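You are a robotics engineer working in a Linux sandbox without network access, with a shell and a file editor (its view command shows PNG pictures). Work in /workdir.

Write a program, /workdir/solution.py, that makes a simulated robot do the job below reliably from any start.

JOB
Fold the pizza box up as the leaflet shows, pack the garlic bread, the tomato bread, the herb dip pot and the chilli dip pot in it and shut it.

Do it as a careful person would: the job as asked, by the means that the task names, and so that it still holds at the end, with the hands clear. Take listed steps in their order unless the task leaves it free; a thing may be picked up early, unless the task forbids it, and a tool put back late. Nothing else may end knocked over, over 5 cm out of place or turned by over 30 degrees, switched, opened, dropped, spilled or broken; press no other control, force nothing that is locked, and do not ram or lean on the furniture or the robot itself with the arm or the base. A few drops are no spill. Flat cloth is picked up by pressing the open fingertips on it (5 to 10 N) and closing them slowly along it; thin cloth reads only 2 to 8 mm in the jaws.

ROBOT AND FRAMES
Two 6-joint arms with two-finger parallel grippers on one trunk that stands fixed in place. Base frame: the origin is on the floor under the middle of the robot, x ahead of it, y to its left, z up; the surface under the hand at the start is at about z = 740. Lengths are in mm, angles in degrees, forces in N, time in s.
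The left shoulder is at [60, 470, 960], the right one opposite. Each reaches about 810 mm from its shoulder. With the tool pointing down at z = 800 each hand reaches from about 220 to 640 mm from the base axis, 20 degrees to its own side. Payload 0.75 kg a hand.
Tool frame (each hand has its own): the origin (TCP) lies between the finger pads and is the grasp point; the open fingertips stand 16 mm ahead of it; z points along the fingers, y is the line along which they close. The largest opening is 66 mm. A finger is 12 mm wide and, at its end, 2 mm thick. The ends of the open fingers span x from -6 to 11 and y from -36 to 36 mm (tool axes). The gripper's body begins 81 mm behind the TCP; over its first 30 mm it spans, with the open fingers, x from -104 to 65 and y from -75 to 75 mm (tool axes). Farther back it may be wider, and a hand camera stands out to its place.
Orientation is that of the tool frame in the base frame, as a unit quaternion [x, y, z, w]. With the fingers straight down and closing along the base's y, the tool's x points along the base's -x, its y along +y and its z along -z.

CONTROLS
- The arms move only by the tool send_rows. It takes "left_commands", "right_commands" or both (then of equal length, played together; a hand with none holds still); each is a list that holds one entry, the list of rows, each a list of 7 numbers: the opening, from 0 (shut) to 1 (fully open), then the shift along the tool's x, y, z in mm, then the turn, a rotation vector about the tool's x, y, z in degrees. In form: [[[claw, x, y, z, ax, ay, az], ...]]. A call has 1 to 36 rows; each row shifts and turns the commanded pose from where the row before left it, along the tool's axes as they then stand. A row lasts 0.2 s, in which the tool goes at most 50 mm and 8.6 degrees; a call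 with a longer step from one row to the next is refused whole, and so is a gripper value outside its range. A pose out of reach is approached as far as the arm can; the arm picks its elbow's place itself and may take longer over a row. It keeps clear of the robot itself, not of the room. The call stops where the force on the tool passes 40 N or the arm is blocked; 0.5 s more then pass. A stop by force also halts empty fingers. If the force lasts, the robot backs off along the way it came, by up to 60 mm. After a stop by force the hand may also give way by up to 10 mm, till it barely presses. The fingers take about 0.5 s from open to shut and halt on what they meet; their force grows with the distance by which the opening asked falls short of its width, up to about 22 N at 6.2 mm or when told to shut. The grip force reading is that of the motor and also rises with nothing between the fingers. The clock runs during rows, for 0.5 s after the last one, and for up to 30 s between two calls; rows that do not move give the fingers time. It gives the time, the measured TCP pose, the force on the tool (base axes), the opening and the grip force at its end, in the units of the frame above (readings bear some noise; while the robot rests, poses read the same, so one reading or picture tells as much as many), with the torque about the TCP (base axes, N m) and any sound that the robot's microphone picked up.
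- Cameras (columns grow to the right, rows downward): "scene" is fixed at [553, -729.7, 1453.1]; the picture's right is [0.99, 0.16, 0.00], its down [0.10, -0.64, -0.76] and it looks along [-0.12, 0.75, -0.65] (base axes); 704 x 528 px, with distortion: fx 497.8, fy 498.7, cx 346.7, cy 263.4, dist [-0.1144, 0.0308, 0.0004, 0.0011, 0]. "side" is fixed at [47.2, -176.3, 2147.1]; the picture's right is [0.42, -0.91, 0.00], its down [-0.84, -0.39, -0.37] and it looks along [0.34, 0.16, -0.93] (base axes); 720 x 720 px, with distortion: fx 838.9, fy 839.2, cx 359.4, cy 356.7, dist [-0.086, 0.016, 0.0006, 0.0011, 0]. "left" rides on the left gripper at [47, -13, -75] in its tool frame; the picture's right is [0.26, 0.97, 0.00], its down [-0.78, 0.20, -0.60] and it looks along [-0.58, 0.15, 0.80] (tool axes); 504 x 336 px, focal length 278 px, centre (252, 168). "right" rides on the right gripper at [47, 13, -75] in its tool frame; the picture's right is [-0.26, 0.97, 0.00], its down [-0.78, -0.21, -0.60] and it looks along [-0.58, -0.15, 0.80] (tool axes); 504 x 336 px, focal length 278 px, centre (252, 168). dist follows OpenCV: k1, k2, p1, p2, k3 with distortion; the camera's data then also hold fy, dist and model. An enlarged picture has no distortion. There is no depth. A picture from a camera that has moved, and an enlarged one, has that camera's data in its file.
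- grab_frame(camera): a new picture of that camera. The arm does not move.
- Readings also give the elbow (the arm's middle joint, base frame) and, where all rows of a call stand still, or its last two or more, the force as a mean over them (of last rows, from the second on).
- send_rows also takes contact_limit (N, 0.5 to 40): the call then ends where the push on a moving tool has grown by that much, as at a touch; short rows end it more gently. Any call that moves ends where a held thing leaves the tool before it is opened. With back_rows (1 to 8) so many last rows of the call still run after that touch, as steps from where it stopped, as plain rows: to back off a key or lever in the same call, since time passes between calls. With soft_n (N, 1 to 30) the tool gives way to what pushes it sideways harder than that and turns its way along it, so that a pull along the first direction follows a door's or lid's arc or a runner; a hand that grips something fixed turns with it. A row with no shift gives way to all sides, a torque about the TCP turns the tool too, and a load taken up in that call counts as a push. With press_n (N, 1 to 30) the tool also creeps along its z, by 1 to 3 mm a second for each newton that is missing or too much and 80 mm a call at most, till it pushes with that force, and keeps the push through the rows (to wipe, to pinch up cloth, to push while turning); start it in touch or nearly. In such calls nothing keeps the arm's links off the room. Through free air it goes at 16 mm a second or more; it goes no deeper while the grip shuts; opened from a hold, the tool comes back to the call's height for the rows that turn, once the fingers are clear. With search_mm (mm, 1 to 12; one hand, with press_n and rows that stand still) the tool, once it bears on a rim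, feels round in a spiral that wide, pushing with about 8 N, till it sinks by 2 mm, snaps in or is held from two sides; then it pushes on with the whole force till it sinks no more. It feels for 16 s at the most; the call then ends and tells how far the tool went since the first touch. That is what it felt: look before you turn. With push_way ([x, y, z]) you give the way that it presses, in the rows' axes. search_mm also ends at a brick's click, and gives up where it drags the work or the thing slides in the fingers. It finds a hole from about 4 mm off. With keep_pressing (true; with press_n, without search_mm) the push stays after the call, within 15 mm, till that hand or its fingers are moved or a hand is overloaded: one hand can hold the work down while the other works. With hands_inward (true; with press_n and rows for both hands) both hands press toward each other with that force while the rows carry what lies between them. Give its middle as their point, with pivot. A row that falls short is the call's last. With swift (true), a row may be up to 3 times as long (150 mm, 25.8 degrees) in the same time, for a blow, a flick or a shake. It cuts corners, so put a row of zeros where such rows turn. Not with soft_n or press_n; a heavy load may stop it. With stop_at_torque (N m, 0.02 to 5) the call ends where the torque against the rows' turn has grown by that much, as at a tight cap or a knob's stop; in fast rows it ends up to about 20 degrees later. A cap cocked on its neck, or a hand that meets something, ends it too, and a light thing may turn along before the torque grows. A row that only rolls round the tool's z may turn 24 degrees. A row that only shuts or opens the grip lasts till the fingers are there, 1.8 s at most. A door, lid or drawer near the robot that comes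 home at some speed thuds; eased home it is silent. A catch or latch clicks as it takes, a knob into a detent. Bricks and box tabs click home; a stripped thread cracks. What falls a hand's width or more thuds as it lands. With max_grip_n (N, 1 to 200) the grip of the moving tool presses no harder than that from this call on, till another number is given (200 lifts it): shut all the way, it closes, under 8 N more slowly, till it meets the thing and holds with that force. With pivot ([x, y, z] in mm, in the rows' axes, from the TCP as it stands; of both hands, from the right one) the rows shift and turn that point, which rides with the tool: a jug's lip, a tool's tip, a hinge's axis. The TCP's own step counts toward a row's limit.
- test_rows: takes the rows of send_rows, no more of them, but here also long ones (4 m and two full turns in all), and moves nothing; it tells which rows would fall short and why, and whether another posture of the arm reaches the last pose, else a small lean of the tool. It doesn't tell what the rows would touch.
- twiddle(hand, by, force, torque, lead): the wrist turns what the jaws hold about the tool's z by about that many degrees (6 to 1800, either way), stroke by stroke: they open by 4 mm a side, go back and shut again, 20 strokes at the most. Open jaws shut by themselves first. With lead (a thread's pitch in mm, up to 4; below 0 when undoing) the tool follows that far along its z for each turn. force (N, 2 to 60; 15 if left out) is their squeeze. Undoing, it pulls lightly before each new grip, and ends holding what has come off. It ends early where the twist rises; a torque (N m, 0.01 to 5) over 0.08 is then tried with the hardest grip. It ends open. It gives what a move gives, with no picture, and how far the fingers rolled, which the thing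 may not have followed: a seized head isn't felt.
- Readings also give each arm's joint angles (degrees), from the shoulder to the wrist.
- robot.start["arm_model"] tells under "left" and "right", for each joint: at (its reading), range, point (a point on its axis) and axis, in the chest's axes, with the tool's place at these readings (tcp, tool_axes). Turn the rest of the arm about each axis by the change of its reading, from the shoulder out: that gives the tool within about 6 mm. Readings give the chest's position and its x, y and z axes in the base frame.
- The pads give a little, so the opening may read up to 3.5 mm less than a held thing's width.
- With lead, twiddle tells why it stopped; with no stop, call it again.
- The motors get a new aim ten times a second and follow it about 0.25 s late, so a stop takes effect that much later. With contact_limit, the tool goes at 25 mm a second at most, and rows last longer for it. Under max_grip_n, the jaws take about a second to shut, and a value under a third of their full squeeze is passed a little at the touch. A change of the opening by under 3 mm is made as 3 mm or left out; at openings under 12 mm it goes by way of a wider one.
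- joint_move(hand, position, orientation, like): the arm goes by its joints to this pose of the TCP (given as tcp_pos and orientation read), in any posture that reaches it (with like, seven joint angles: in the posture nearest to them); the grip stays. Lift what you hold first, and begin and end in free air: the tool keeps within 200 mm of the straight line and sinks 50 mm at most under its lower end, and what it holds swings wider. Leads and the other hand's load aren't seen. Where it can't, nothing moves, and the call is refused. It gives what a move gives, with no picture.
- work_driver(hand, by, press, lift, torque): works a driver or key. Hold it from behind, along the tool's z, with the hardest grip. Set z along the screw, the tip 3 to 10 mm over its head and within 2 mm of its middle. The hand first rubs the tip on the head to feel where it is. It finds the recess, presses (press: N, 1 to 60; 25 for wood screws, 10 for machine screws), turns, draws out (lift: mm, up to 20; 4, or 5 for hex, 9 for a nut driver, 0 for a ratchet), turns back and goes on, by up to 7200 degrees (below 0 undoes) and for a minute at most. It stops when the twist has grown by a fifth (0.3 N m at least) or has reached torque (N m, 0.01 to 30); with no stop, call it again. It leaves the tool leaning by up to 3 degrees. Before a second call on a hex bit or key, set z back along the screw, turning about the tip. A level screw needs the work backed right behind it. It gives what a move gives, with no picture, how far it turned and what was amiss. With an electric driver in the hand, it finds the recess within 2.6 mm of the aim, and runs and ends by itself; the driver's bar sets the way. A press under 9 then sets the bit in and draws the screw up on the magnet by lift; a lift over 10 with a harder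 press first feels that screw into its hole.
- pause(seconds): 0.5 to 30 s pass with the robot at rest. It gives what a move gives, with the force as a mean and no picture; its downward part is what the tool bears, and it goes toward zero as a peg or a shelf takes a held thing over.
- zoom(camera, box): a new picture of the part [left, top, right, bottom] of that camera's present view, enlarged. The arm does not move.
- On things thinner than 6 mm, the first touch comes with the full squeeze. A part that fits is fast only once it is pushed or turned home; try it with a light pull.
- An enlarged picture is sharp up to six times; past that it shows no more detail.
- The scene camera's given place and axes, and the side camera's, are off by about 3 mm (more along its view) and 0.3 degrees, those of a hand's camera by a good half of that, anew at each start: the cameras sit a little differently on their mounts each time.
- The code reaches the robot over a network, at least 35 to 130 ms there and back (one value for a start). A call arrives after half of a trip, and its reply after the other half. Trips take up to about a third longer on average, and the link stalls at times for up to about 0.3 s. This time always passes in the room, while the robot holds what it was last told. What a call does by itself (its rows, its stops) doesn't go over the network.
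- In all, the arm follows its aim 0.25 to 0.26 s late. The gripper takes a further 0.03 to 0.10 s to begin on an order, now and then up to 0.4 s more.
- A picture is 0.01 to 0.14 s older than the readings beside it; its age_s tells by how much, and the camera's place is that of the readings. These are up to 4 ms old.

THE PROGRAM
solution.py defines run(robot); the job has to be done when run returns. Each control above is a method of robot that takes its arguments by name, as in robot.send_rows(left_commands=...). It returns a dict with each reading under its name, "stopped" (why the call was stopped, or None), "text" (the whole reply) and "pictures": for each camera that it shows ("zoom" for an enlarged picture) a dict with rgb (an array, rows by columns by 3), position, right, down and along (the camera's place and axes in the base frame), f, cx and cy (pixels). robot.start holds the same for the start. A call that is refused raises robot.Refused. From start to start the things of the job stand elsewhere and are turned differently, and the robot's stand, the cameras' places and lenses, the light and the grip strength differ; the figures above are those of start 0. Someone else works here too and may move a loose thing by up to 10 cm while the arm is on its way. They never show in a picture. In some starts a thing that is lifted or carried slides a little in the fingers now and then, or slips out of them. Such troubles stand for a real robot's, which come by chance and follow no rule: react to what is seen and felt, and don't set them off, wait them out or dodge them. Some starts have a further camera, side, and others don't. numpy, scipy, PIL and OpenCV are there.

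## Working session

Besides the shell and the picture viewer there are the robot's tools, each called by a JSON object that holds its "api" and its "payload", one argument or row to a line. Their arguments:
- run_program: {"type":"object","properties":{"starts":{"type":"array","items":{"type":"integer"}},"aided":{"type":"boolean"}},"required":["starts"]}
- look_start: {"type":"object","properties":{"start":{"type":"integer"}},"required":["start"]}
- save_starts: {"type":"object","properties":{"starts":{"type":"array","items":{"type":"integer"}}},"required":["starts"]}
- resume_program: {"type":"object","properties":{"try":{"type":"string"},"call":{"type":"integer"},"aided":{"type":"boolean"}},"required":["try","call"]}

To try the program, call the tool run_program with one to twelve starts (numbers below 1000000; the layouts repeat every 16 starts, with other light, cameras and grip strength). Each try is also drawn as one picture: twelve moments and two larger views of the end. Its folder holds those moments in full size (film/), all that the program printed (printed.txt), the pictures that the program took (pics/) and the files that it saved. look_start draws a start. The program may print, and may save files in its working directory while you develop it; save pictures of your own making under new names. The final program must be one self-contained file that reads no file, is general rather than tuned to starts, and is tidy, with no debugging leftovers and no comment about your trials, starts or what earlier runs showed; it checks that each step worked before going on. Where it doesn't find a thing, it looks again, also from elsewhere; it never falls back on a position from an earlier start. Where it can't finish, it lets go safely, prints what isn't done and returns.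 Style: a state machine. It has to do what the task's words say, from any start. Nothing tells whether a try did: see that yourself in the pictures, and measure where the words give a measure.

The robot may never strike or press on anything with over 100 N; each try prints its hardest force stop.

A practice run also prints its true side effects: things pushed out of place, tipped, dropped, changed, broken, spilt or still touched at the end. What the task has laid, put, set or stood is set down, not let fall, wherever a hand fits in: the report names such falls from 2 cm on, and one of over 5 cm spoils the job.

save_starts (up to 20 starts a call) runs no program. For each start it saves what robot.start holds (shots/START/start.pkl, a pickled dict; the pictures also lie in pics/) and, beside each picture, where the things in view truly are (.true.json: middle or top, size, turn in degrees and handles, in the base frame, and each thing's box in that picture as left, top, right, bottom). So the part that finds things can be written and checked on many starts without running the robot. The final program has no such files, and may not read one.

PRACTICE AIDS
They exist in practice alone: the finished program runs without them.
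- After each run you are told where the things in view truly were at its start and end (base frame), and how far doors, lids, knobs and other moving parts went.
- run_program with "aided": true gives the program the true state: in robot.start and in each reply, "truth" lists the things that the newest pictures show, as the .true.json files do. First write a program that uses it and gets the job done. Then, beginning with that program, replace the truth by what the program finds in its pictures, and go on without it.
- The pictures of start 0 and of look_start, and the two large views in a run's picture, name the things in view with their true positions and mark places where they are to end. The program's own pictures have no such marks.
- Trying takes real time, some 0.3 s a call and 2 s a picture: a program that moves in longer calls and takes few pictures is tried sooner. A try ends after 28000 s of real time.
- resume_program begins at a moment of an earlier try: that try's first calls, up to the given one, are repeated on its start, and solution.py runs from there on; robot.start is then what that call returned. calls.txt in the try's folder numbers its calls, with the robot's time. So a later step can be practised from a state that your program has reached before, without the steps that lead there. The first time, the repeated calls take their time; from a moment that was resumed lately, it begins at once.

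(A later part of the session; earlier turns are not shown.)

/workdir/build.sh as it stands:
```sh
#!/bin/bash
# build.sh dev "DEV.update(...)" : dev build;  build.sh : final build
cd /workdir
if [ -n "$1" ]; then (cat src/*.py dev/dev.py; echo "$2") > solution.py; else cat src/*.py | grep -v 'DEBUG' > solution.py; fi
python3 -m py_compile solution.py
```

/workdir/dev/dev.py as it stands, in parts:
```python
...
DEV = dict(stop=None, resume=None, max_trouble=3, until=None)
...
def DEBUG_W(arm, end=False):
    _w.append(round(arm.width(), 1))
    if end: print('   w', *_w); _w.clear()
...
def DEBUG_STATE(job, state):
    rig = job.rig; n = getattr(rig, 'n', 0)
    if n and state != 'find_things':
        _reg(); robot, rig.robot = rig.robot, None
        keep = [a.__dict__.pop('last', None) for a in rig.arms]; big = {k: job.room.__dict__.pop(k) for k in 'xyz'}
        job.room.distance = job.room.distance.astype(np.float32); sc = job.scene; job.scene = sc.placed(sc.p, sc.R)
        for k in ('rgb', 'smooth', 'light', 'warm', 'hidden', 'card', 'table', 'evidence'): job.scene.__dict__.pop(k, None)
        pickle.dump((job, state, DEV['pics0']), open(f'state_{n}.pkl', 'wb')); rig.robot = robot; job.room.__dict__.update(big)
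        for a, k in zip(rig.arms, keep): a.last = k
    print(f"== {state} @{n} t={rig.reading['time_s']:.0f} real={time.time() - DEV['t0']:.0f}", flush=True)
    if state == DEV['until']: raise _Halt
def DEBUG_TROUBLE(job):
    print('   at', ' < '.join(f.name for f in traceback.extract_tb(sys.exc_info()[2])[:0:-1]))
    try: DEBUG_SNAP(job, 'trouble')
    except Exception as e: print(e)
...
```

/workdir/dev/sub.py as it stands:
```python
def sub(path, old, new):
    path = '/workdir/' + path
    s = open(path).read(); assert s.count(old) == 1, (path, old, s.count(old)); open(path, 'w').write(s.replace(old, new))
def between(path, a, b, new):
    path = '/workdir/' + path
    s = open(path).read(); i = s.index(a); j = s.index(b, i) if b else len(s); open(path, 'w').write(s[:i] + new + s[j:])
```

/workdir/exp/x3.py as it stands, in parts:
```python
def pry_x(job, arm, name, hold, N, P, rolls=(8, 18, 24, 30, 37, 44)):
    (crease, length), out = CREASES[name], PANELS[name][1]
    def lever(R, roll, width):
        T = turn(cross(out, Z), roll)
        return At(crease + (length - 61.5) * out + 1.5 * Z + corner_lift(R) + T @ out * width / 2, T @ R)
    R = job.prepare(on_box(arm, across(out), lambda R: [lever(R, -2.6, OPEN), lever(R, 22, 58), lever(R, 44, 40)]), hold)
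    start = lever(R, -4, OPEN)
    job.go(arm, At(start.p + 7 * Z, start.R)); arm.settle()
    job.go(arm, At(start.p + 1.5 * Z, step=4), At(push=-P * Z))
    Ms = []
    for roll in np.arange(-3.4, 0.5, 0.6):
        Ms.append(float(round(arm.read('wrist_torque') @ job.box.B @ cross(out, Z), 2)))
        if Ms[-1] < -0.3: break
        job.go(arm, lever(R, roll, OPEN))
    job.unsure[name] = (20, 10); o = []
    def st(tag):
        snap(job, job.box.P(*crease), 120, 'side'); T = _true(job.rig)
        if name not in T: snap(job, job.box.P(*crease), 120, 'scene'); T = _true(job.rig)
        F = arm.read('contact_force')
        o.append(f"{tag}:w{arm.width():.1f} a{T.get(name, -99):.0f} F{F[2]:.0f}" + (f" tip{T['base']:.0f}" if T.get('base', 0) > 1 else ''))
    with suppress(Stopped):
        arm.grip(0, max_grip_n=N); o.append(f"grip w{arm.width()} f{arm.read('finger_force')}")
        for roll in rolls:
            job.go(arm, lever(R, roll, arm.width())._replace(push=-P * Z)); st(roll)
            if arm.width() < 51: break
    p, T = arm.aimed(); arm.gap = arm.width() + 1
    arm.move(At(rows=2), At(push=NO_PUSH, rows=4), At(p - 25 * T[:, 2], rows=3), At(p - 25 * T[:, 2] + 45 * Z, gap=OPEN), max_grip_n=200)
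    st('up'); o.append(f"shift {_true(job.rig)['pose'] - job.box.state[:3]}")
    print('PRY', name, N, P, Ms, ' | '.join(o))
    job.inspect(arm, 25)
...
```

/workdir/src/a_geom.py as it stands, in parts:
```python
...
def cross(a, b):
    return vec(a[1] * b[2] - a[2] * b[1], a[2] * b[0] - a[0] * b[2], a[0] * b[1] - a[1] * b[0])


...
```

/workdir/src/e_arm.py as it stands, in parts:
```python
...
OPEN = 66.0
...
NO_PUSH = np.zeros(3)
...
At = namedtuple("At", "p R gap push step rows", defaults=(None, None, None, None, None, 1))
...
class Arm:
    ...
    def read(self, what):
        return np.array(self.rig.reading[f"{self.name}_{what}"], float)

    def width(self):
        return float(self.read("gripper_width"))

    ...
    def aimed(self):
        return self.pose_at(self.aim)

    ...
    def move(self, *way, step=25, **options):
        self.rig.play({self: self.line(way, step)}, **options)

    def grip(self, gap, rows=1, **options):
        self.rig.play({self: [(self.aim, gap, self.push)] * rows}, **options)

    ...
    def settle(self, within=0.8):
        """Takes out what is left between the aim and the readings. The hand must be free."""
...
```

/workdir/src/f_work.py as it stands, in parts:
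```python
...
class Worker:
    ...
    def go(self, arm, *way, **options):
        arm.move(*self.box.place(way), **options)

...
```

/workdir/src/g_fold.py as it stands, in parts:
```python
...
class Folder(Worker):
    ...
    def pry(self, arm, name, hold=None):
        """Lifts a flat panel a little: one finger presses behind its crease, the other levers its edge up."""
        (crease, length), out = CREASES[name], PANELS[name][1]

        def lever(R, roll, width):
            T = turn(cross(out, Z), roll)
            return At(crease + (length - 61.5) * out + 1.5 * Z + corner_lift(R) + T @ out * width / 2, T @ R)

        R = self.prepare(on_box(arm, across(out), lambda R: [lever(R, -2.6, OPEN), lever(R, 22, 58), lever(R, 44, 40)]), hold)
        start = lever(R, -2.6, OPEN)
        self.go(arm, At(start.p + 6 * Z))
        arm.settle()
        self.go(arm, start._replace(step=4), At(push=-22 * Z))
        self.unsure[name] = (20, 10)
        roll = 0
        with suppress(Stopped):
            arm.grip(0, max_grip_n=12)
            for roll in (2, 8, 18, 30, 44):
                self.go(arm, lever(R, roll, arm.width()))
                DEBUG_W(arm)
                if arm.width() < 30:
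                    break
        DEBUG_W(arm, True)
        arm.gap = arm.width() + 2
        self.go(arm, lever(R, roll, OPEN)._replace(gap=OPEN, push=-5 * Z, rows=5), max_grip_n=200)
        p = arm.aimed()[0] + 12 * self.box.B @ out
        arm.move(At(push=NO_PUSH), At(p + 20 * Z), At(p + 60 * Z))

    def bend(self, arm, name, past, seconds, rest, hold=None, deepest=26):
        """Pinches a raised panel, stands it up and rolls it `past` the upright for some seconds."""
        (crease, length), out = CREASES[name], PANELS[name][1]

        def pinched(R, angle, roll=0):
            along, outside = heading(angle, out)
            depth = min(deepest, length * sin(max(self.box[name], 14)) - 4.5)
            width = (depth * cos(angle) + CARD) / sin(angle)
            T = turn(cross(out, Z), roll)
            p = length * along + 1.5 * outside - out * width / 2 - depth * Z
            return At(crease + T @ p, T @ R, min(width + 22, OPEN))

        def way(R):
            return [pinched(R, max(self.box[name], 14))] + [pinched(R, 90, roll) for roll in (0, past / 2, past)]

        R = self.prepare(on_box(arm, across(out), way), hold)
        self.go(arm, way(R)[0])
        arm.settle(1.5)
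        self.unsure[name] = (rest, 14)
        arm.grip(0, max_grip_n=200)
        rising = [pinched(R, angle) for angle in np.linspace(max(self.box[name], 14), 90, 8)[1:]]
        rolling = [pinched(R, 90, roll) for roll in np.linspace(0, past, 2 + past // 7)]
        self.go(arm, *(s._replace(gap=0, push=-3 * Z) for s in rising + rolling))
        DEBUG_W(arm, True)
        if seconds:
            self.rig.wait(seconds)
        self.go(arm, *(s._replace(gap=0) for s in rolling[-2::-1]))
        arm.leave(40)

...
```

{"api": "run_program", "payload": {
  "starts": [1,2,4,5,7,8],
  "aided": true
}}

```text
start 1: the program ran to its end; ended at 119 s after 60 calls; force stops 0; side effects: none; picture: runs/082_start1/film.png
truly, at the start (base frame, mm): pizza box middle [366.0, 99.0, 741.0], turned 173.0 degrees; garlic bread middle [299.0, 477.0, 750.0], turned -86.0 degrees; pizza box inside top [366.0, 98.0, 743.0], turned 173.0 degrees; tomato bread middle [551.0, 505.0, 750.0], turned -66.0 degrees; herb dip pot middle [448.0, -315.0, 751.0], turned -81.0 degrees; chilli dip pot middle [648.0, -183.0, 751.0], turned -80.0 degrees; pizza box lid middle [337.0, -135.0, 741.0], turned to 0.0 degrees (shut 90.0, open 0.0); pizza box back wall middle [351.0, -20.0, 741.0], turned to -0.0 degrees (shut 90.0, open 0.0); pizza box right lid wing middle [232.0, -125.0, 741.0], turned to 0.0 degrees (shut 90.0, open 0.0); pizza box left lid wing middle [442.0, -151.0, 741.0], turned to 0.0 degrees (shut 90.0, open 0.0); pizza box right back ear middle [237.0, -6.0, 741.0], turned to 0.0 degrees (shut 90.0, open 0.0); pizza box left back ear middle [466.0, -34.0, 741.0], turned to 0.0 degrees (shut 90.0, open 0.0); pizza box inner wall middle [387.0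, 273.0, 741.0], turned to 0.0 degrees (shut 90.0, open 0.0); pizza box lid flap middle [324.0, -245.0, 741.0], turned to 0.0 degrees (shut 90.0, open 0.0); pizza box wall top middle [384.0, 247.0, 741.0], turned to -0.0 degrees (shut 90.0, open 0.0); pizza box front wall middle [380.0, 219.0, 741.0], turned to -0.0 degrees (shut 90.0, open 0.0)
truly, at the end (base frame, mm): pizza box middle [366.0, 99.0, 741.0], turned 173.0 degrees; garlic bread middle [299.0, 477.0, 750.0], turned -86.0 degrees; pizza box inside top [366.0, 98.0, 743.0], turned 173.0 degrees; tomato bread middle [551.0, 505.0, 750.0], turned -66.0 degrees; herb dip pot middle [448.0, -315.0, 751.0], turned -81.0 degrees; chilli dip pot middle [648.0, -183.0, 751.0], turned -80.0 degrees; pump barrel middle [355.0, -492.0, 794.0], turned -90.0 degrees; pump plunger middle [355.0, -438.0, 811.0], turned -90.0 degrees; pump barrel middle [355.0, -382.0, 794.0], turned -90.0 degrees; pump plunger middle [355.0, -548.0, 811.0], turned -90.0 degrees; pizza box inner wall middle [387.0, 273.0, 741.0], turned to 0.0 degrees (shut 90.0, open 0.0); sauce jar middle [520.0, -545.0, 780.0], turned -93.0 degrees; pizza box lid flap middle [324.0, -245.0, 741.0], turned to 0.0 degrees (shut 90.0, open 0.0); pump lid middle [511.0, -416.0, 768.0], turned -86.0 degrees; pizza box wall top middle [384.0, 247.0, 741.0], turned to -0.0 degrees (shut 90.0, open 0.0); pizza box right front ear middle [266.0, 235.0, 741.0], turned to -0.0 degrees (shut 90.0, open 0.0)
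truly, parts that move: pizza box lid turns from 90 (shut) to 0 (open) degrees: 0 at the start, 0 to 0 on the way, 0 at the end; pizza box back wall turns from 90 (shut) to 0 (open) degrees: -0 at the start, -0 to -0 on the way, -0 at the end; pizza box right lid wing turns from 90 (shut) to 0 (open) degrees: 0 at the start, 0 to 0 on the way, 0 at the end; pizza box left lid wing turns from 90 (shut) to 0 (open) degrees: 0 at the start, 0 to 0 on the way, 0 at the end; pizza box right back ear turns from 90 (shut) to 0 (open) degrees: 0 at the start, 0 to 0 on the way, 0 at the end; pizza box left back ear turns from 90 (shut) to 0 (open) degrees: 0 at the start, 0 to 0 on the way, 0 at the end; pizza box inner wall turns from 90 (shut) to 0 (open) degrees: 0 at the start, 0 to 0 on the way, 0 at the end; pizza box lid flap turns from 90 (shut) to 0 (open) degrees: 0 at the start, 0 to 0 on the way, 0 at the end
HALT

start 2: the program ran to its end; ended at 118 s after 60 calls; force stops 0; side effects: none; picture: runs/082_start2/film.png
truly, at the start (base frame, mm): pizza box middle [411.0, 154.0, 741.0], turned 159.0 degrees; garlic bread middle [466.0, 466.0, 750.0], turned -105.0 degrees; pizza box inside top [410.0, 153.0, 743.0], turned 159.0 degrees; tomato bread middle [671.0, 419.0, 750.0], turned -102.0 degrees; herb dip pot middle [401.0, -296.0, 751.0], turned -76.0 degrees; chilli dip pot middle [588.0, -284.0, 751.0], turned -108.0 degrees; pizza box wall top middle [463.0, 293.0, 741.0], turned to 0.0 degrees (shut 90.0, open 0.0); pizza box inner wall middle [472.0, 318.0, 741.0], turned to 0.0 degrees (shut 90.0, open 0.0); pizza box front wall middle [453.0, 267.0, 741.0], turned to -0.0 degrees (shut 90.0, open 0.0); pizza box right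 front ear middle [346.0, 309.0, 741.0], turned to -0.0 degrees (shut 90.0, open 0.0); pizza box lid middle [328.0, -67.0, 741.0], turned to 0.0 degrees (shut 90.0, open 0.0); pizza box left front ear middle [562.0, 228.0, 741.0], turned to -0.0 degrees (shut 90.0, open 0.0); pizza box back wall middle [369.0, 41.0, 741.0], turned to -0.0 degrees (shut 90.0, open 0.0); pizza box left lid wing middle [426.0, -107.0, 741.0], turned to 0.0 degrees (shut 90.0, open 0.0); pizza box right lid wing middle [228.0, -33.0, 741.0], turned to 0.0 degrees (shut 90.0, open 0.0); pizza box left back ear middle [477.0, 1.0, 741.0], turned to 0.0 degrees (shut 90.0, open 0.0)
truly, at the end (base frame, mm): pizza box middle [411.0, 154.0, 741.0], turned 159.0 degrees; garlic bread middle [466.0, 466.0, 750.0], turned -105.0 degrees; pizza box inside top [410.0, 153.0, 743.0], turned 159.0 degrees; tomato bread middle [671.0, 419.0, 750.0], turned -102.0 degrees; herb dip pot middle [401.0, -296.0, 751.0], turned -76.0 degrees; chilli dip pot middle [588.0, -284.0, 751.0], turned -108.0 degrees; pump barrel middle [355.0, -492.0, 794.0], turned -90.0 degrees; pump plunger middle [355.0, -438.0, 811.0], turned -90.0 degrees; pump barrel middle [355.0, -382.0, 794.0], turned -90.0 degrees; pump plunger middle [355.0, -548.0, 811.0], turned -90.0 degrees; pizza box right front ear middle [346.0, 309.0, 741.0], turned to -0.0 degrees (shut 90.0, open 0.0); pizza box inner wall middle [472.0, 318.0, 741.0], turned to 0.0 degrees (shut 90.0, open 0.0); sauce jar middle [520.0, -545.0, 780.0], turned -93.0 degrees; pump lid middle [511.0, -416.0, 768.0], turned -86.0 degrees; pizza box wall top middle [463.0, 293.0, 741.0], turned to 0.0 degrees (shut 90.0, open 0.0); pizza box front wall middle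 [453.0, 267.0, 741.0], turned to -0.0 degrees (shut 90.0, open 0.0)
truly, parts that move: pizza box wall top turns from 90 (shut) to 0 (open) degrees: 0 at the start, 0 to 0 on the way, 0 at the end; pizza box inner wall turns from 90 (shut) to 0 (open) degrees: 0 at the start, 0 to 0 on the way, 0 at the end; pizza box front wall turns from 90 (shut) to 0 (open) degrees: -0 at the start, -0 to -0 on the way, -0 at the end; pizza box right front ear turns from 90 (shut) to 0 (open) degrees: -0 at the start, -0 to -0 on the way, -0 at the end; pizza box lid turns from 90 (shut) to 0 (open) degrees: 0 at the start, 0 to 0 on the way, 0 at the end; pizza box left front ear turns from 90 (shut) to 0 (open) degrees: -0 at the start, -0 to -0 on the way, -0 at the end; pizza box back wall turns from 90 (shut) to 0 (open) degrees: -0 at the start, -0 to -0 on the way, -0 at the end; pizza box left lid wing turns from 90 (shut) to 0 (open) degrees: 0 at the start, 0 to 0 on the way, 0 at the end
HALT

start 4: the program ran to its end; ended at 116 s after 60 calls; force stops 0; side effects: none; picture: runs/082_start4/film.png
truly, at the start (base frame, mm): pizza box middle [422.0, 91.0, 741.0], turned 175.0 degrees; garlic bread middle [334.0, 348.0, 750.0], turned -77.0 degrees; pizza box inside top [422.0, 89.0, 743.0], turned 175.0 degrees; tomato bread middle [469.0, 378.0, 750.0], turned -99.0 degrees; herb dip pot middle [525.0, -312.0, 751.0], turned -84.0 degrees; chilli dip pot middle [648.0, -255.0, 751.0], turned -120.0 degrees; pizza box right lid wing middle [296.0, -139.0, 741.0], turned to 0.0 degrees (shut 90.0, open 0.0); pizza box right back ear middle [297.0, -19.0, 741.0], turned to 0.0 degrees (shut 90.0, open 0.0); pizza box lid middle [402.0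, -145.0, 741.0], turned to 0.0 degrees (shut 90.0, open 0.0); pizza box back wall middle [412.0, -30.0, 741.0], turned to -0.0 degrees (shut 90.0, open 0.0); pizza box lid flap middle [392.0, -255.0, 741.0], turned to 0.0 degrees (shut 90.0, open 0.0); pizza box left lid wing middle [507.0, -157.0, 741.0], turned to 0.0 degrees (shut 90.0, open 0.0); pizza box right side middle [307.0, 101.0, 741.0], turned to 0.0 degrees (shut 90.0, open 0.0); pizza box left back ear middle [527.0, -39.0, 741.0], turned to 0.0 degrees (shut 90.0, open 0.0); pizza box right front ear middle [317.0, 223.0, 741.0], turned to -0.0 degrees (shut 90.0, open 0.0); pizza box front wall middle [432.0, 211.0, 741.0], turned to -0.0 degrees (shut 90.0, open 0.0)
truly, at the end (base frame, mm): pizza box middle [422.0, 91.0, 741.0], turned 175.0 degrees; garlic bread middle [334.0, 348.0, 750.0], turned -77.0 degrees; pizza box inside top [422.0, 89.0, 743.0], turned 175.0 degrees; tomato bread middle [469.0, 378.0, 750.0], turned -99.0 degrees; herb dip pot middle [525.0, -312.0, 751.0], turned -84.0 degrees; chilli dip pot middle [648.0, -255.0, 751.0], turned -120.0 degrees; pump barrel middle [405.0, -492.0, 794.0], turned -90.0 degrees; pump plunger middle [405.0, -438.0, 811.0], turned -90.0 degrees; pump barrel middle [405.0, -382.0, 794.0], turned -90.0 degrees; pump plunger middle [405.0, -548.0, 811.0], turned -90.0 degrees; pizza box lid flap middle [392.0, -255.0, 741.0], turned to 0.0 degrees (shut 90.0, open 0.0); pizza box inner wall middle [437.0, 265.0, 741.0], turned to 0.0 degrees (shut 90.0, open 0.0); pizza box right front ear middle [317.0, 223.0, 741.0], turned to -0.0 degrees (shut 90.0, open 0.0); pizza box wall top middle [435.0, 238.0, 741.0], turned to -0.0 degrees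 (shut 90.0, open 0.0); sauce jar middle [570.0, -545.0, 780.0], turned -93.0 degrees; pump lid middle [561.0, -416.0, 768.0], turned -86.0 degrees
truly, parts that move: pizza box right lid wing turns from 90 (shut) to 0 (open) degrees: 0 at the start, 0 to 0 on the way, 0 at the end; pizza box right back ear turns from 90 (shut) to 0 (open) degrees: 0 at the start, 0 to 0 on the way, 0 at the end; pizza box lid turns from 90 (shut) to 0 (open) degrees: 0 at the start, 0 to 0 on the way, 0 at the end; pizza box back wall turns from 90 (shut) to 0 (open) degrees: -0 at the start, -0 to -0 on the way, -0 at the end; pizza box lid flap turns from 90 (shut) to 0 (open) degrees: 0 at the start, 0 to 0 on the way, 0 at the end; pizza box left lid wing turns from 90 (shut) to 0 (open) degrees: 0 at the start, 0 to 0 on the way, 0 at the end; pizza box right side turns from 90 (shut) to 0 (open) degrees: 0 at the start, 0 to 0 on the way, 0 at the end; pizza box left back ear turns from 90 (shut) to 0 (open) degrees: 0 at the start, 0 to 0 on the way, 0 at the end
HALT

start 5: the program ran to its end; ended at 116 s after 60 calls; force stops 0; side effects: none; picture: runs/082_start5/film.png
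truly, at the start (base frame, mm): pizza box middle [481.0, 116.0, 741.0], turned -179.0 degrees; garlic bread middle [457.0, 434.0, 750.0], turned -86.0 degrees; pizza box inside top [481.0, 114.0, 743.0], turned -179.0 degrees; tomato bread middle [592.0, 399.0, 750.0], turned -94.0 degrees; herb dip pot middle [540.0, -309.0, 751.0], turned -72.0 degrees; chilli dip pot middle [693.0, -250.0, 751.0], turned -72.0 degrees; pizza box right back ear middle [368.0, -7.0, 741.0], turned to 0.0 degrees (shut 90.0, open 0.0); pizza box right lid wing middle [380.0, -126.0, 741.0], turned to 0.0 degrees (shut 90.0, open 0.0); pizza box back wall middle [483.0, -5.0, 741.0], turned to -0.0 degrees (shut 90.0, open 0.0); pizza box lid middle [486.0, -120.0, 741.0], turned to 0.0 degrees (shut 90.0, open 0.0); pizza box right front ear middle [363.0, 236.0, 741.0], turned to -0.0 degrees (shut 90.0, open 0.0); pizza box right side middle [365.0, 114.0, 741.0], turned to 0.0 degrees (shut 90.0, open 0.0); pizza box front wall middle [479.0, 237.0, 741.0], turned to -0.0 degrees (shut 90.0, open 0.0); pizza box wall top middle [478.0, 264.0, 741.0], turned to -0.0 degrees (shut 90.0, open 0.0); pizza box inner wall middle [478.0, 291.0, 741.0], turned to 0.0 degrees (shut 90.0, open 0.0); pizza box lid flap middle [488.0, -231.0, 741.0], turned to 0.0 degrees (shut 90.0, open 0.0)
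truly, at the end (base frame, mm): pizza box middle [481.0, 116.0, 741.0], turned -179.0 degrees; garlic bread middle [457.0, 434.0, 750.0], turned -86.0 degrees; pizza box inside top [481.0, 114.0, 743.0], turned -179.0 degrees; tomato bread middle [592.0, 399.0, 750.0], turned -94.0 degrees; herb dip pot middle [540.0, -309.0, 751.0], turned -72.0 degrees; chilli dip pot middle [693.0, -250.0, 751.0], turned -72.0 degrees; pump barrel middle [455.0, -382.0, 794.0], turned -90.0 degrees; pump barrel middle [455.0, -492.0, 794.0], turned -90.0 degrees; pump plunger middle [455.0, -438.0, 811.0], turned -90.0 degrees; pump plunger middle [455.0, -548.0, 811.0], turned -90.0 degrees; pizza box right front ear middle [363.0, 236.0, 741.0], turned to -0.0 degrees (shut 90.0, open 0.0); pizza box inner wall middle [478.0, 291.0, 741.0], turned to 0.0 degrees (shut 90.0, open 0.0); pizza box wall top middle [478.0, 264.0, 741.0], turned to -0.0 degrees (shut 90.0, open 0.0); pizza box front wall middle [479.0, 237.0, 741.0], turned to -0.0 degrees (shut 90.0, open 0.0); pizza box lid flap middle [488.0, -231.0, 741.0], turned to 0.0 degrees (shut 90.0, open 0.0); sauce jar middle [620.0, -545.0, 780.0], turned -93.0 degrees
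truly, parts that move: pizza box right back ear turns from 90 (shut) to 0 (open) degrees: 0 at the start, 0 to 0 on the way, 0 at the end; pizza box right lid wing turns from 90 (shut) to 0 (open) degrees: 0 at the start, 0 to 0 on the way, 0 at the end; pizza box back wall turns from 90 (shut) to 0 (open) degrees: -0 at the start, -0 to -0 on the way, -0 at the end; pizza box lid turns from 90 (shut) to 0 (open) degrees: 0 at the start, 0 to 0 on the way, 0 at the end; pizza box right front ear turns from 90 (shut) to 0 (open) degrees: -0 at the start, -0 to -0 on the way, -0 at the end; pizza box right side turns from 90 (shut) to 0 (open) degrees: 0 at the start, 0 to 0 on the way, 0 at the end; pizza box front wall turns from 90 (shut) to 0 (open) degrees: -0 at the start, -0 to -0 on the way, -0 at the end; pizza box wall top turns from 90 (shut) to 0 (open) degrees: -0 at the start, -0 to -0 on the way, -0 at the end
HALT

start 7: the program ran to its end; ended at 116 s after 60 calls; force stops 0; side effects: none; picture: runs/082_start7/film.png
truly, at the start (base frame, mm): pizza box middle [488.0, 145.0, 741.0], turned 171.0 degrees; garlic bread middle [342.0, 406.0, 750.0], turned -54.0 degrees; pizza box inside top [488.0, 144.0, 743.0], turned 171.0 degrees; tomato bread middle [632.0, 476.0, 750.0], turned -93.0 degrees; herb dip pot middle [453.0, -300.0, 751.0], turned -60.0 degrees; chilli dip pot middle [591.0, -276.0, 751.0], turned -118.0 degrees; pizza box right front ear middle [394.0, 285.0, 741.0], turned to -0.0 degrees (shut 90.0, open 0.0); pizza box right side middle [374.0, 164.0, 741.0], turned to 0.0 degrees (shut 90.0, open 0.0); pizza box front wall middle [508.0, 265.0, 741.0], turned to -0.0 degrees (shut 90.0, open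 0.0); pizza box wall top middle [512.0, 292.0, 741.0], turned to -0.0 degrees (shut 90.0, open 0.0); pizza box inner wall middle [517.0, 318.0, 741.0], turned to 0.0 degrees (shut 90.0, open 0.0); pizza box right lid wing middle [345.0, -74.0, 741.0], turned to 0.0 degrees (shut 90.0, open 0.0); pizza box right back ear middle [355.0, 45.0, 741.0], turned to 0.0 degrees (shut 90.0, open 0.0); pizza box lid middle [450.0, -88.0, 741.0], turned to 0.0 degrees (shut 90.0, open 0.0); pizza box back wall middle [469.0, 26.0, 741.0], turned to -0.0 degrees (shut 90.0, open 0.0); pizza box left front ear middle [622.0, 248.0, 741.0], turned to -0.0 degrees (shut 90.0, open 0.0)
truly, at the end (base frame, mm): pizza box middle [488.0, 145.0, 741.0], turned 171.0 degrees; garlic bread middle [342.0, 406.0, 750.0], turned -54.0 degrees; pizza box inside top [488.0, 144.0, 743.0], turned 171.0 degrees; tomato bread middle [632.0, 476.0, 750.0], turned -93.0 degrees; herb dip pot middle [453.0, -300.0, 751.0], turned -60.0 degrees; chilli dip pot middle [591.0, -276.0, 751.0], turned -118.0 degrees; pump barrel middle [355.0, -492.0, 794.0], turned -90.0 degrees; pump plunger middle [355.0, -438.0, 811.0], turned -90.0 degrees; pump barrel middle [355.0, -382.0, 794.0], turned -90.0 degrees; pump plunger middle [355.0, -548.0, 811.0], turned -90.0 degrees; pizza box right front ear middle [394.0, 285.0, 741.0], turned to -0.0 degrees (shut 90.0, open 0.0); sauce jar middle [520.0, -545.0, 780.0], turned -93.0 degrees; pump lid middle [511.0, -416.0, 768.0], turned -86.0 degrees; pizza box inner wall middle [517.0, 318.0, 741.0], turned to 0.0 degrees (shut 90.0, open 0.0); pizza box wall top middle [512.0, 292.0, 741.0], turned to -0.0 degrees (shut 90.0, open 0.0); pizza box front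 wall middle [508.0, 265.0, 741.0], turned to -0.0 degrees (shut 90.0, open 0.0)
truly, parts that move: pizza box right front ear turns from 90 (shut) to 0 (open) degrees: -0 at the start, -0 to -0 on the way, -0 at the end; pizza box right side turns from 90 (shut) to 0 (open) degrees: 0 at the start, 0 to 0 on the way, 0 at the end; pizza box front wall turns from 90 (shut) to 0 (open) degrees: -0 at the start, -0 to -0 on the way, -0 at the end; pizza box wall top turns from 90 (shut) to 0 (open) degrees: -0 at the start, -0 to -0 on the way, -0 at the end; pizza box inner wall turns from 90 (shut) to 0 (open) degrees: 0 at the start, 0 to 0 on the way, 0 at the end; pizza box right lid wing turns from 90 (shut) to 0 (open) degrees: 0 at the start, 0 to 0 on the way, 0 at the end; pizza box right back ear turns from 90 (shut) to 0 (open) degrees: 0 at the start, 0 to 0 on the way, 0 at the end; pizza box lid turns from 90 (shut) to 0 (open) degrees: 0 at the start, 0 to 0 on the way, 0 at the end
HALT

start 8: the program ran to its end; ended at 116 s after 60 calls; force stops 0; side effects: none; picture: runs/082_start8/film.png
truly, at the start (base frame, mm): pizza box middle [446.0, 170.0, 741.0], turned -176.0 degrees; garlic bread middle [613.0, 402.0, 750.0], turned -90.0 degrees; pizza box inside top [446.0, 169.0, 743.0], turned -176.0 degrees; tomato bread middle [649.0, 506.0, 750.0], turned -90.0 degrees; herb dip pot middle [519.0, -301.0, 751.0], turned -71.0 degrees; chilli dip pot middle [684.0, -240.0, 751.0], turned -134.0 degrees; pizza box front wall middle [437.0, 291.0, 741.0], turned to -0.0 degrees (shut 90.0, open 0.0); pizza box right front ear middle [321.0, 284.0, 741.0], turned to -0.0 degrees (shut 90.0, open 0.0); pizza box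 wall top middle [434.0, 318.0, 741.0], turned to -0.0 degrees (shut 90.0, open 0.0); pizza box right side middle [330.0, 162.0, 741.0], turned to 0.0 degrees (shut 90.0, open 0.0); pizza box inner wall middle [432.0, 345.0, 741.0], turned to 0.0 degrees (shut 90.0, open 0.0); pizza box left front ear middle [552.0, 301.0, 741.0], turned to -0.0 degrees (shut 90.0, open 0.0); pizza box right lid wing middle [358.0, -76.0, 741.0], turned to 0.0 degrees (shut 90.0, open 0.0); pizza box left side middle [561.0, 179.0, 741.0], turned to 0.0 degrees (shut 90.0, open 0.0); pizza box right back ear middle [340.0, 42.0, 741.0], turned to 0.0 degrees (shut 90.0, open 0.0); pizza box back wall middle [455.0, 50.0, 741.0], turned to -0.0 degrees (shut 90.0, open 0.0)
truly, at the end (base frame, mm): pizza box middle [446.0, 170.0, 741.0], turned -176.0 degrees; garlic bread middle [613.0, 402.0, 750.0], turned -90.0 degrees; pizza box inside top [446.0, 169.0, 743.0], turned -176.0 degrees; tomato bread middle [649.0, 506.0, 750.0], turned -90.0 degrees; herb dip pot middle [519.0, -301.0, 751.0], turned -71.0 degrees; chilli dip pot middle [684.0, -240.0, 751.0], turned -134.0 degrees; pump barrel middle [455.0, -382.0, 794.0], turned -90.0 degrees; pump barrel middle [455.0, -492.0, 794.0], turned -90.0 degrees; pump plunger middle [455.0, -438.0, 811.0], turned -90.0 degrees; pump plunger middle [455.0, -548.0, 811.0], turned -90.0 degrees; pizza box inner wall middle [432.0, 345.0, 741.0], turned to 0.0 degrees (shut 90.0, open 0.0); pizza box right front ear middle [321.0, 284.0, 741.0], turned to -0.0 degrees (shut 90.0, open 0.0); pizza box wall top middle [434.0, 318.0, 741.0], turned to -0.0 degrees (shut 90.0, open 0.0); pizza box front wall middle [437.0, 291.0, 741.0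], turned to -0.0 degrees (shut 90.0, open 0.0); pizza box left front ear middle [552.0, 301.0, 741.0], turned to -0.0 degrees (shut 90.0, open 0.0); pizza box right side middle [330.0, 162.0, 741.0], turned to 0.0 degrees (shut 90.0, open 0.0)
truly, parts that move: pizza box front wall turns from 90 (shut) to 0 (open) degrees: -0 at the start, -0 to -0 on the way, -0 at the end; pizza box right front ear turns from 90 (shut) to 0 (open) degrees: -0 at the start, -0 to -0 on the way, -0 at the end; pizza box wall top turns from 90 (shut) to 0 (open) degrees: -0 at the start, -0 to -0 on the way, -0 at the end; pizza box right side turns from 90 (shut) to 0 (open) degrees: 0 at the start, 0 to 0 on the way, 0 at the end; pizza box inner wall turns from 90 (shut) to 0 (open) degrees: 0 at the start, 0 to 0 on the way, 0 at the end; pizza box left front ear turns from 90 (shut) to 0 (open) degrees: -0 at the start, -0 to -0 on the way, -0 at the end; pizza box right lid wing turns from 90 (shut) to 0 (open) degrees: 0 at the start, 0 to 0 on the way, 0 at the end; pizza box left side turns from 90 (shut) to 0 (open) degrees: 0 at the start, 0 to 0 on the way, 0 at the end
HALT
```

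```bash
cd /workdir && python3 - <<'E'
exec(open('dev/sub.py').read())
sub('dev/dev.py', '''    if state == DEV['until']: raise _Halt
''', '''    if state == DEV['until']:
        if 'then' in DEV: DEV['then'](job)
        raise _Halt
''')
between('src/g_fold.py', '''        start = lever(R, -2.6, OPEN)
''', '''    def bend(''', '''        start = lever(R, -4, OPEN)
        self.go(arm, At(start.p + 7 * Z, start.R))
        arm.settle()
        self.go(arm, At(start.p + 1.5 * Z, step=4), At(push=-20 * Z))
        for roll in np.arange(-3.4, 0.5, 0.6):
            if arm.read("wrist_torque") @ self.box.B @ cross(out, Z) < -0.3:
                break
            self.go(arm, lever(R, roll, OPEN))
        self.unsure[name] = (20, 10)
        with suppress(Stopped):
            arm.grip(0, max_grip_n=12)
            for roll in (8, 18, 24, 30, 37, 44):
                DEBUG_W(arm)
                self.go(arm, lever(R, roll, arm.width()))
                if arm.width() < 51:
                    break
        DEBUG_W(arm, True)
        (p, R), arm.gap = arm.aimed(), arm.width() + 1
        back = p - 25 * R[:, 2]
        arm.move(At(rows=2), At(push=NO_PUSH, rows=4), At(back, rows=3), At(back + 45 * Z, gap=OPEN), max_grip_n=200)

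''')
E
grep -n "Lifts a flat panel" -A3 src/g_fold.py | head; ./build.sh dev "DEV.update(max_trouble=1, resume=('075_start0',424), until='pack')" && echo built
```

```text
30:        """Lifts a flat panel a little: one finger presses behind its crease, the other levers its edge up."""
31-        (crease, length), out = CREASES[name], PANELS[name][1]
32-
33-        def lever(R, roll, width):
built
```

{"api": "resume_program", "payload": {
  "try": "075_start0",
  "call": 424,
  "aided": true
}}

```text
start 0: the program ran to its end; ended at 1138 s after 95 calls; force stops 1, the hardest at 54 N; side effects: pump barrel0 is still touched; pizza lid is still touched; picture: runs/083_start0/film.png
truly, at the start (base frame, mm): pizza box middle [421.0, 93.0, 741.0], turned 170.0 degrees; garlic bread middle [545.0, 350.0, 750.0], turned -57.0 degrees; pizza box inside top [421.0, 91.0, 743.0], turned 170.0 degrees; tomato bread middle [670.0, 433.0, 750.0], turned -63.0 degrees; herb dip pot middle [491.0, -306.0, 751.0], turned -114.0 degrees; chilli dip pot middle [623.0, -308.0, 751.0], turned -76.0 degrees; pizza box right front ear middle [328.0, 233.0, 741.0], turned to -0.0 degrees (shut 90.0, open 0.0); pizza box front wall middle [441.0, 212.0, 741.0], turned to -0.0 degrees (shut 90.0, open 0.0); pizza box wall top middle [446.0, 239.0, 741.0], turned to -0.0 degrees (shut 90.0, open 0.0); pizza box inner wall middle [450.0, 265.0, 741.0], turned to 0.0 degrees (shut 90.0, open 0.0); pizza box right side middle [307.0, 112.0, 741.0], turned to 0.0 degrees (shut 90.0, open 0.0); pizza box lid middle [382.0, -140.0, 741.0], turned to 0.0 degrees (shut 90.0, open 0.0); pizza box right lid wing middle [277.0, -126.0, 741.0], turned to 0.0 degrees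 (shut 90.0, open 0.0); pizza box back wall middle [401.0, -26.0, 741.0], turned to -0.0 degrees (shut 90.0, open 0.0); pizza box right back ear middle [287.0, -7.0, 741.0], turned to 0.0 degrees (shut 90.0, open 0.0); pizza box lid flap middle [364.0, -250.0, 741.0], turned to 0.0 degrees (shut 90.0, open 0.0)
truly, at the end (base frame, mm): pizza box middle [397.0, 123.0, 741.0], turned 178.0 degrees; garlic bread middle [545.0, 350.0, 750.0], turned -57.0 degrees; pizza box inside top [397.0, 121.0, 743.0], turned 178.0 degrees; tomato bread middle [670.0, 433.0, 750.0], turned -63.0 degrees; herb dip pot middle [491.0, -306.0, 751.0], turned -114.0 degrees; chilli dip pot middle [623.0, -308.0, 751.0], turned -76.0 degrees; pizza box back wall middle [393.0, 2.0, 741.0], turned to -0.0 degrees (shut 90.0, open 0.0); pump barrel middle [410.0, -379.0, 795.0], turned -90.0 degrees; pizza box lid middle [388.0, -113.0, 742.0], turned to 0.1 degrees (shut 90.0, open 0.0); pizza box right back ear middle [330.0, 32.0, 765.0], turned to 89.0 degrees (shut 90.0, open 0.0); pizza box left back ear middle [459.0, 27.0, 766.0], turned to 89.1 degrees (shut 90.0, open 0.0); pump plunger middle [405.0, -438.0, 811.0], turned -90.0 degrees; pizza box right lid wing middle [305.0, -113.0, 760.0], turned to 100.1 degrees (shut 90.0, open 0.0); pizza box left lid wing middle [494.0, -120.0, 742.0], turned to 0.7 degrees (shut 90.0, open 0.0); pump barrel middle [405.0, -492.0, 794.0], turned -90.0 degrees; pizza box lid flap middle [385.0, -207.0, 761.0], turned to 82.6 degrees (shut 90.0, open 0.0)
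truly, parts that move: pizza box right front ear turns from 90 (shut) to 0 (open) degrees: -0 at the start, -0 to 90.7 on the way, 89.6 at the end; pizza box front wall turns from 90 (shut) to 0 (open) degrees: -0 at the start, -0 to 90.5 on the way, 89.4 at the end; pizza box wall top turns from 90 (shut) to 0 (open) degrees: -0 at the start, -0 to 96.7 on the way, 84.3 at the end; pizza box inner wall turns from 90 (shut) to 0 (open) degrees: 0 at the start, 0 to 104.9 on the way, 94.8 at the end; pizza box right side turns from 90 (shut) to 0 (open) degrees: 0 at the start, 0 to 91.6 on the way, 91.3 at the end; pizza box lid turns from 90 (shut) to 0 (open) degrees: 0 at the start, -0.2 to 8 on the way, 0.1 at the end; pizza box right lid wing turns from 90 (shut) to 0 (open) degrees: 0 at the start, 0 to 168.3 on the way, 100.1 at the end; pizza box back wall turns from 90 (shut) to 0 (open) degrees: -0 at the start, -0.2 to 81.6 on the way, -0 at the end
While folding wings and flap: the right arm has no room for its move
While folding wings and flap: stopped in row 15 (right hand): the force on the tool passed its limit at 54 N (the readings are from after the stop); the commanded pose is now the measured one
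HALT
```

```bash
cd /workdir && R=$(ls -d runs/* | tail -1); cut -c1-230 $R/log.txt
```

```text
== fold_wings @424 t=925 real=0
  look 426 r 0.97/33 [389.  127.8   0. ] err [-1.   2.8  0. ] 
   w 2.2
  look 434 r 1.00/201 [390.4 126.8   0.4] err [1.4 0.8 0.4] flap 61/59
== fold_wings @434 t=949 real=16
  look 436 r 1.00/31 [390.  127.8   0.3] err [1.  1.8 0.3] 
   miss [-4.7 -1.9 -7.6] F [-1.3 -2.3  5. ]
  look 444 r 0.99/217 [390.3 128.    0.3] err [1.3 2.  0.3] flap 102/102
== fold_wings @444 t=975 real=32
  look 446 r 1.00/28 [389.6 129.7   0.4] err [0.6 3.7 0.4] 
   w 59.9 58.8 56.8 52.1 46.8
  look 459 r 0.99/216 [390.4 127.8   0.3] err [1.4 1.8 0.3] nWg 16/20
== fold_wings @459 t=1008 real=52
  look 461 r 1.00/26 [390.  129.2   0.4] err [1.  3.2 0.4] 
   w 2.2
  look 470 r 0.99/224 [390.6 128.2   0.4] err [1.6 2.2 0.4] nWg 61/60
== fold_wings @470 t=1039 real=72
  look 472 r 0.93/26 [390.3 129.6   0.4] err [1.3 3.6 0.4] 
   miss [-2.5 -4.  -5.5] F [-3.7  0.8  6.3]
  look 480 r 0.99/263 [390.  128.2   0.3] err [ 1.   2.2 -0.7] nWg 105/100
== fold_wings @480 t=1070 real=90
   posture right 0 10
  look 482 r 0.97/89 [391.4 125.9   0. ] err [ 2.4 -0.1 -1. ] 
   w 60.2 39.8
  >> 494 right hand out of reach, approached as far as the arm can: row 1 (row 1: the arm can't take that pose from this posture; short by 0.0 mm and 4.0 degre
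  look 496 r 0.99/107 [393.8 127.9  -2.4] err [-0.2  3.9 -0.4] fWg 0/1 flap 102/82
== fold_wings @496 t=1092 real=104
While folding wings and flap: the right arm has no room for its move
   at posture_for < hover < prepare < pry < fold_wings
  snap 498 trouble [394. 124.  -2.] tip 0 fW 89 BW 0 lid 0 fWg 1 flap 82
  look 512 * 0.96/810 [399.3 124.9  -2.2] err [ 2.3  1.9 -0.2] BW 1/0 lid 1/1 flap 88/83
== fold_wings @512 t=1125 real=121
  STOP 515 send_rows stopped in row 15 (right hand): the force on the tool passed its limit at 54 N (the readings are from after th
While folding wings and flap: stopped in row 15 (right hand): the force on the tool passed its limit at 54 N (the readings are from after the stop); the commanded pose is now the measured one
   at call < _logged < play < swing < hover < prepare < press_over < fold_wings
  snap 519 trouble [397. 123.  -2.] tip 0 BW -0 lid 0 fWg 1 flap 83
HALT
```

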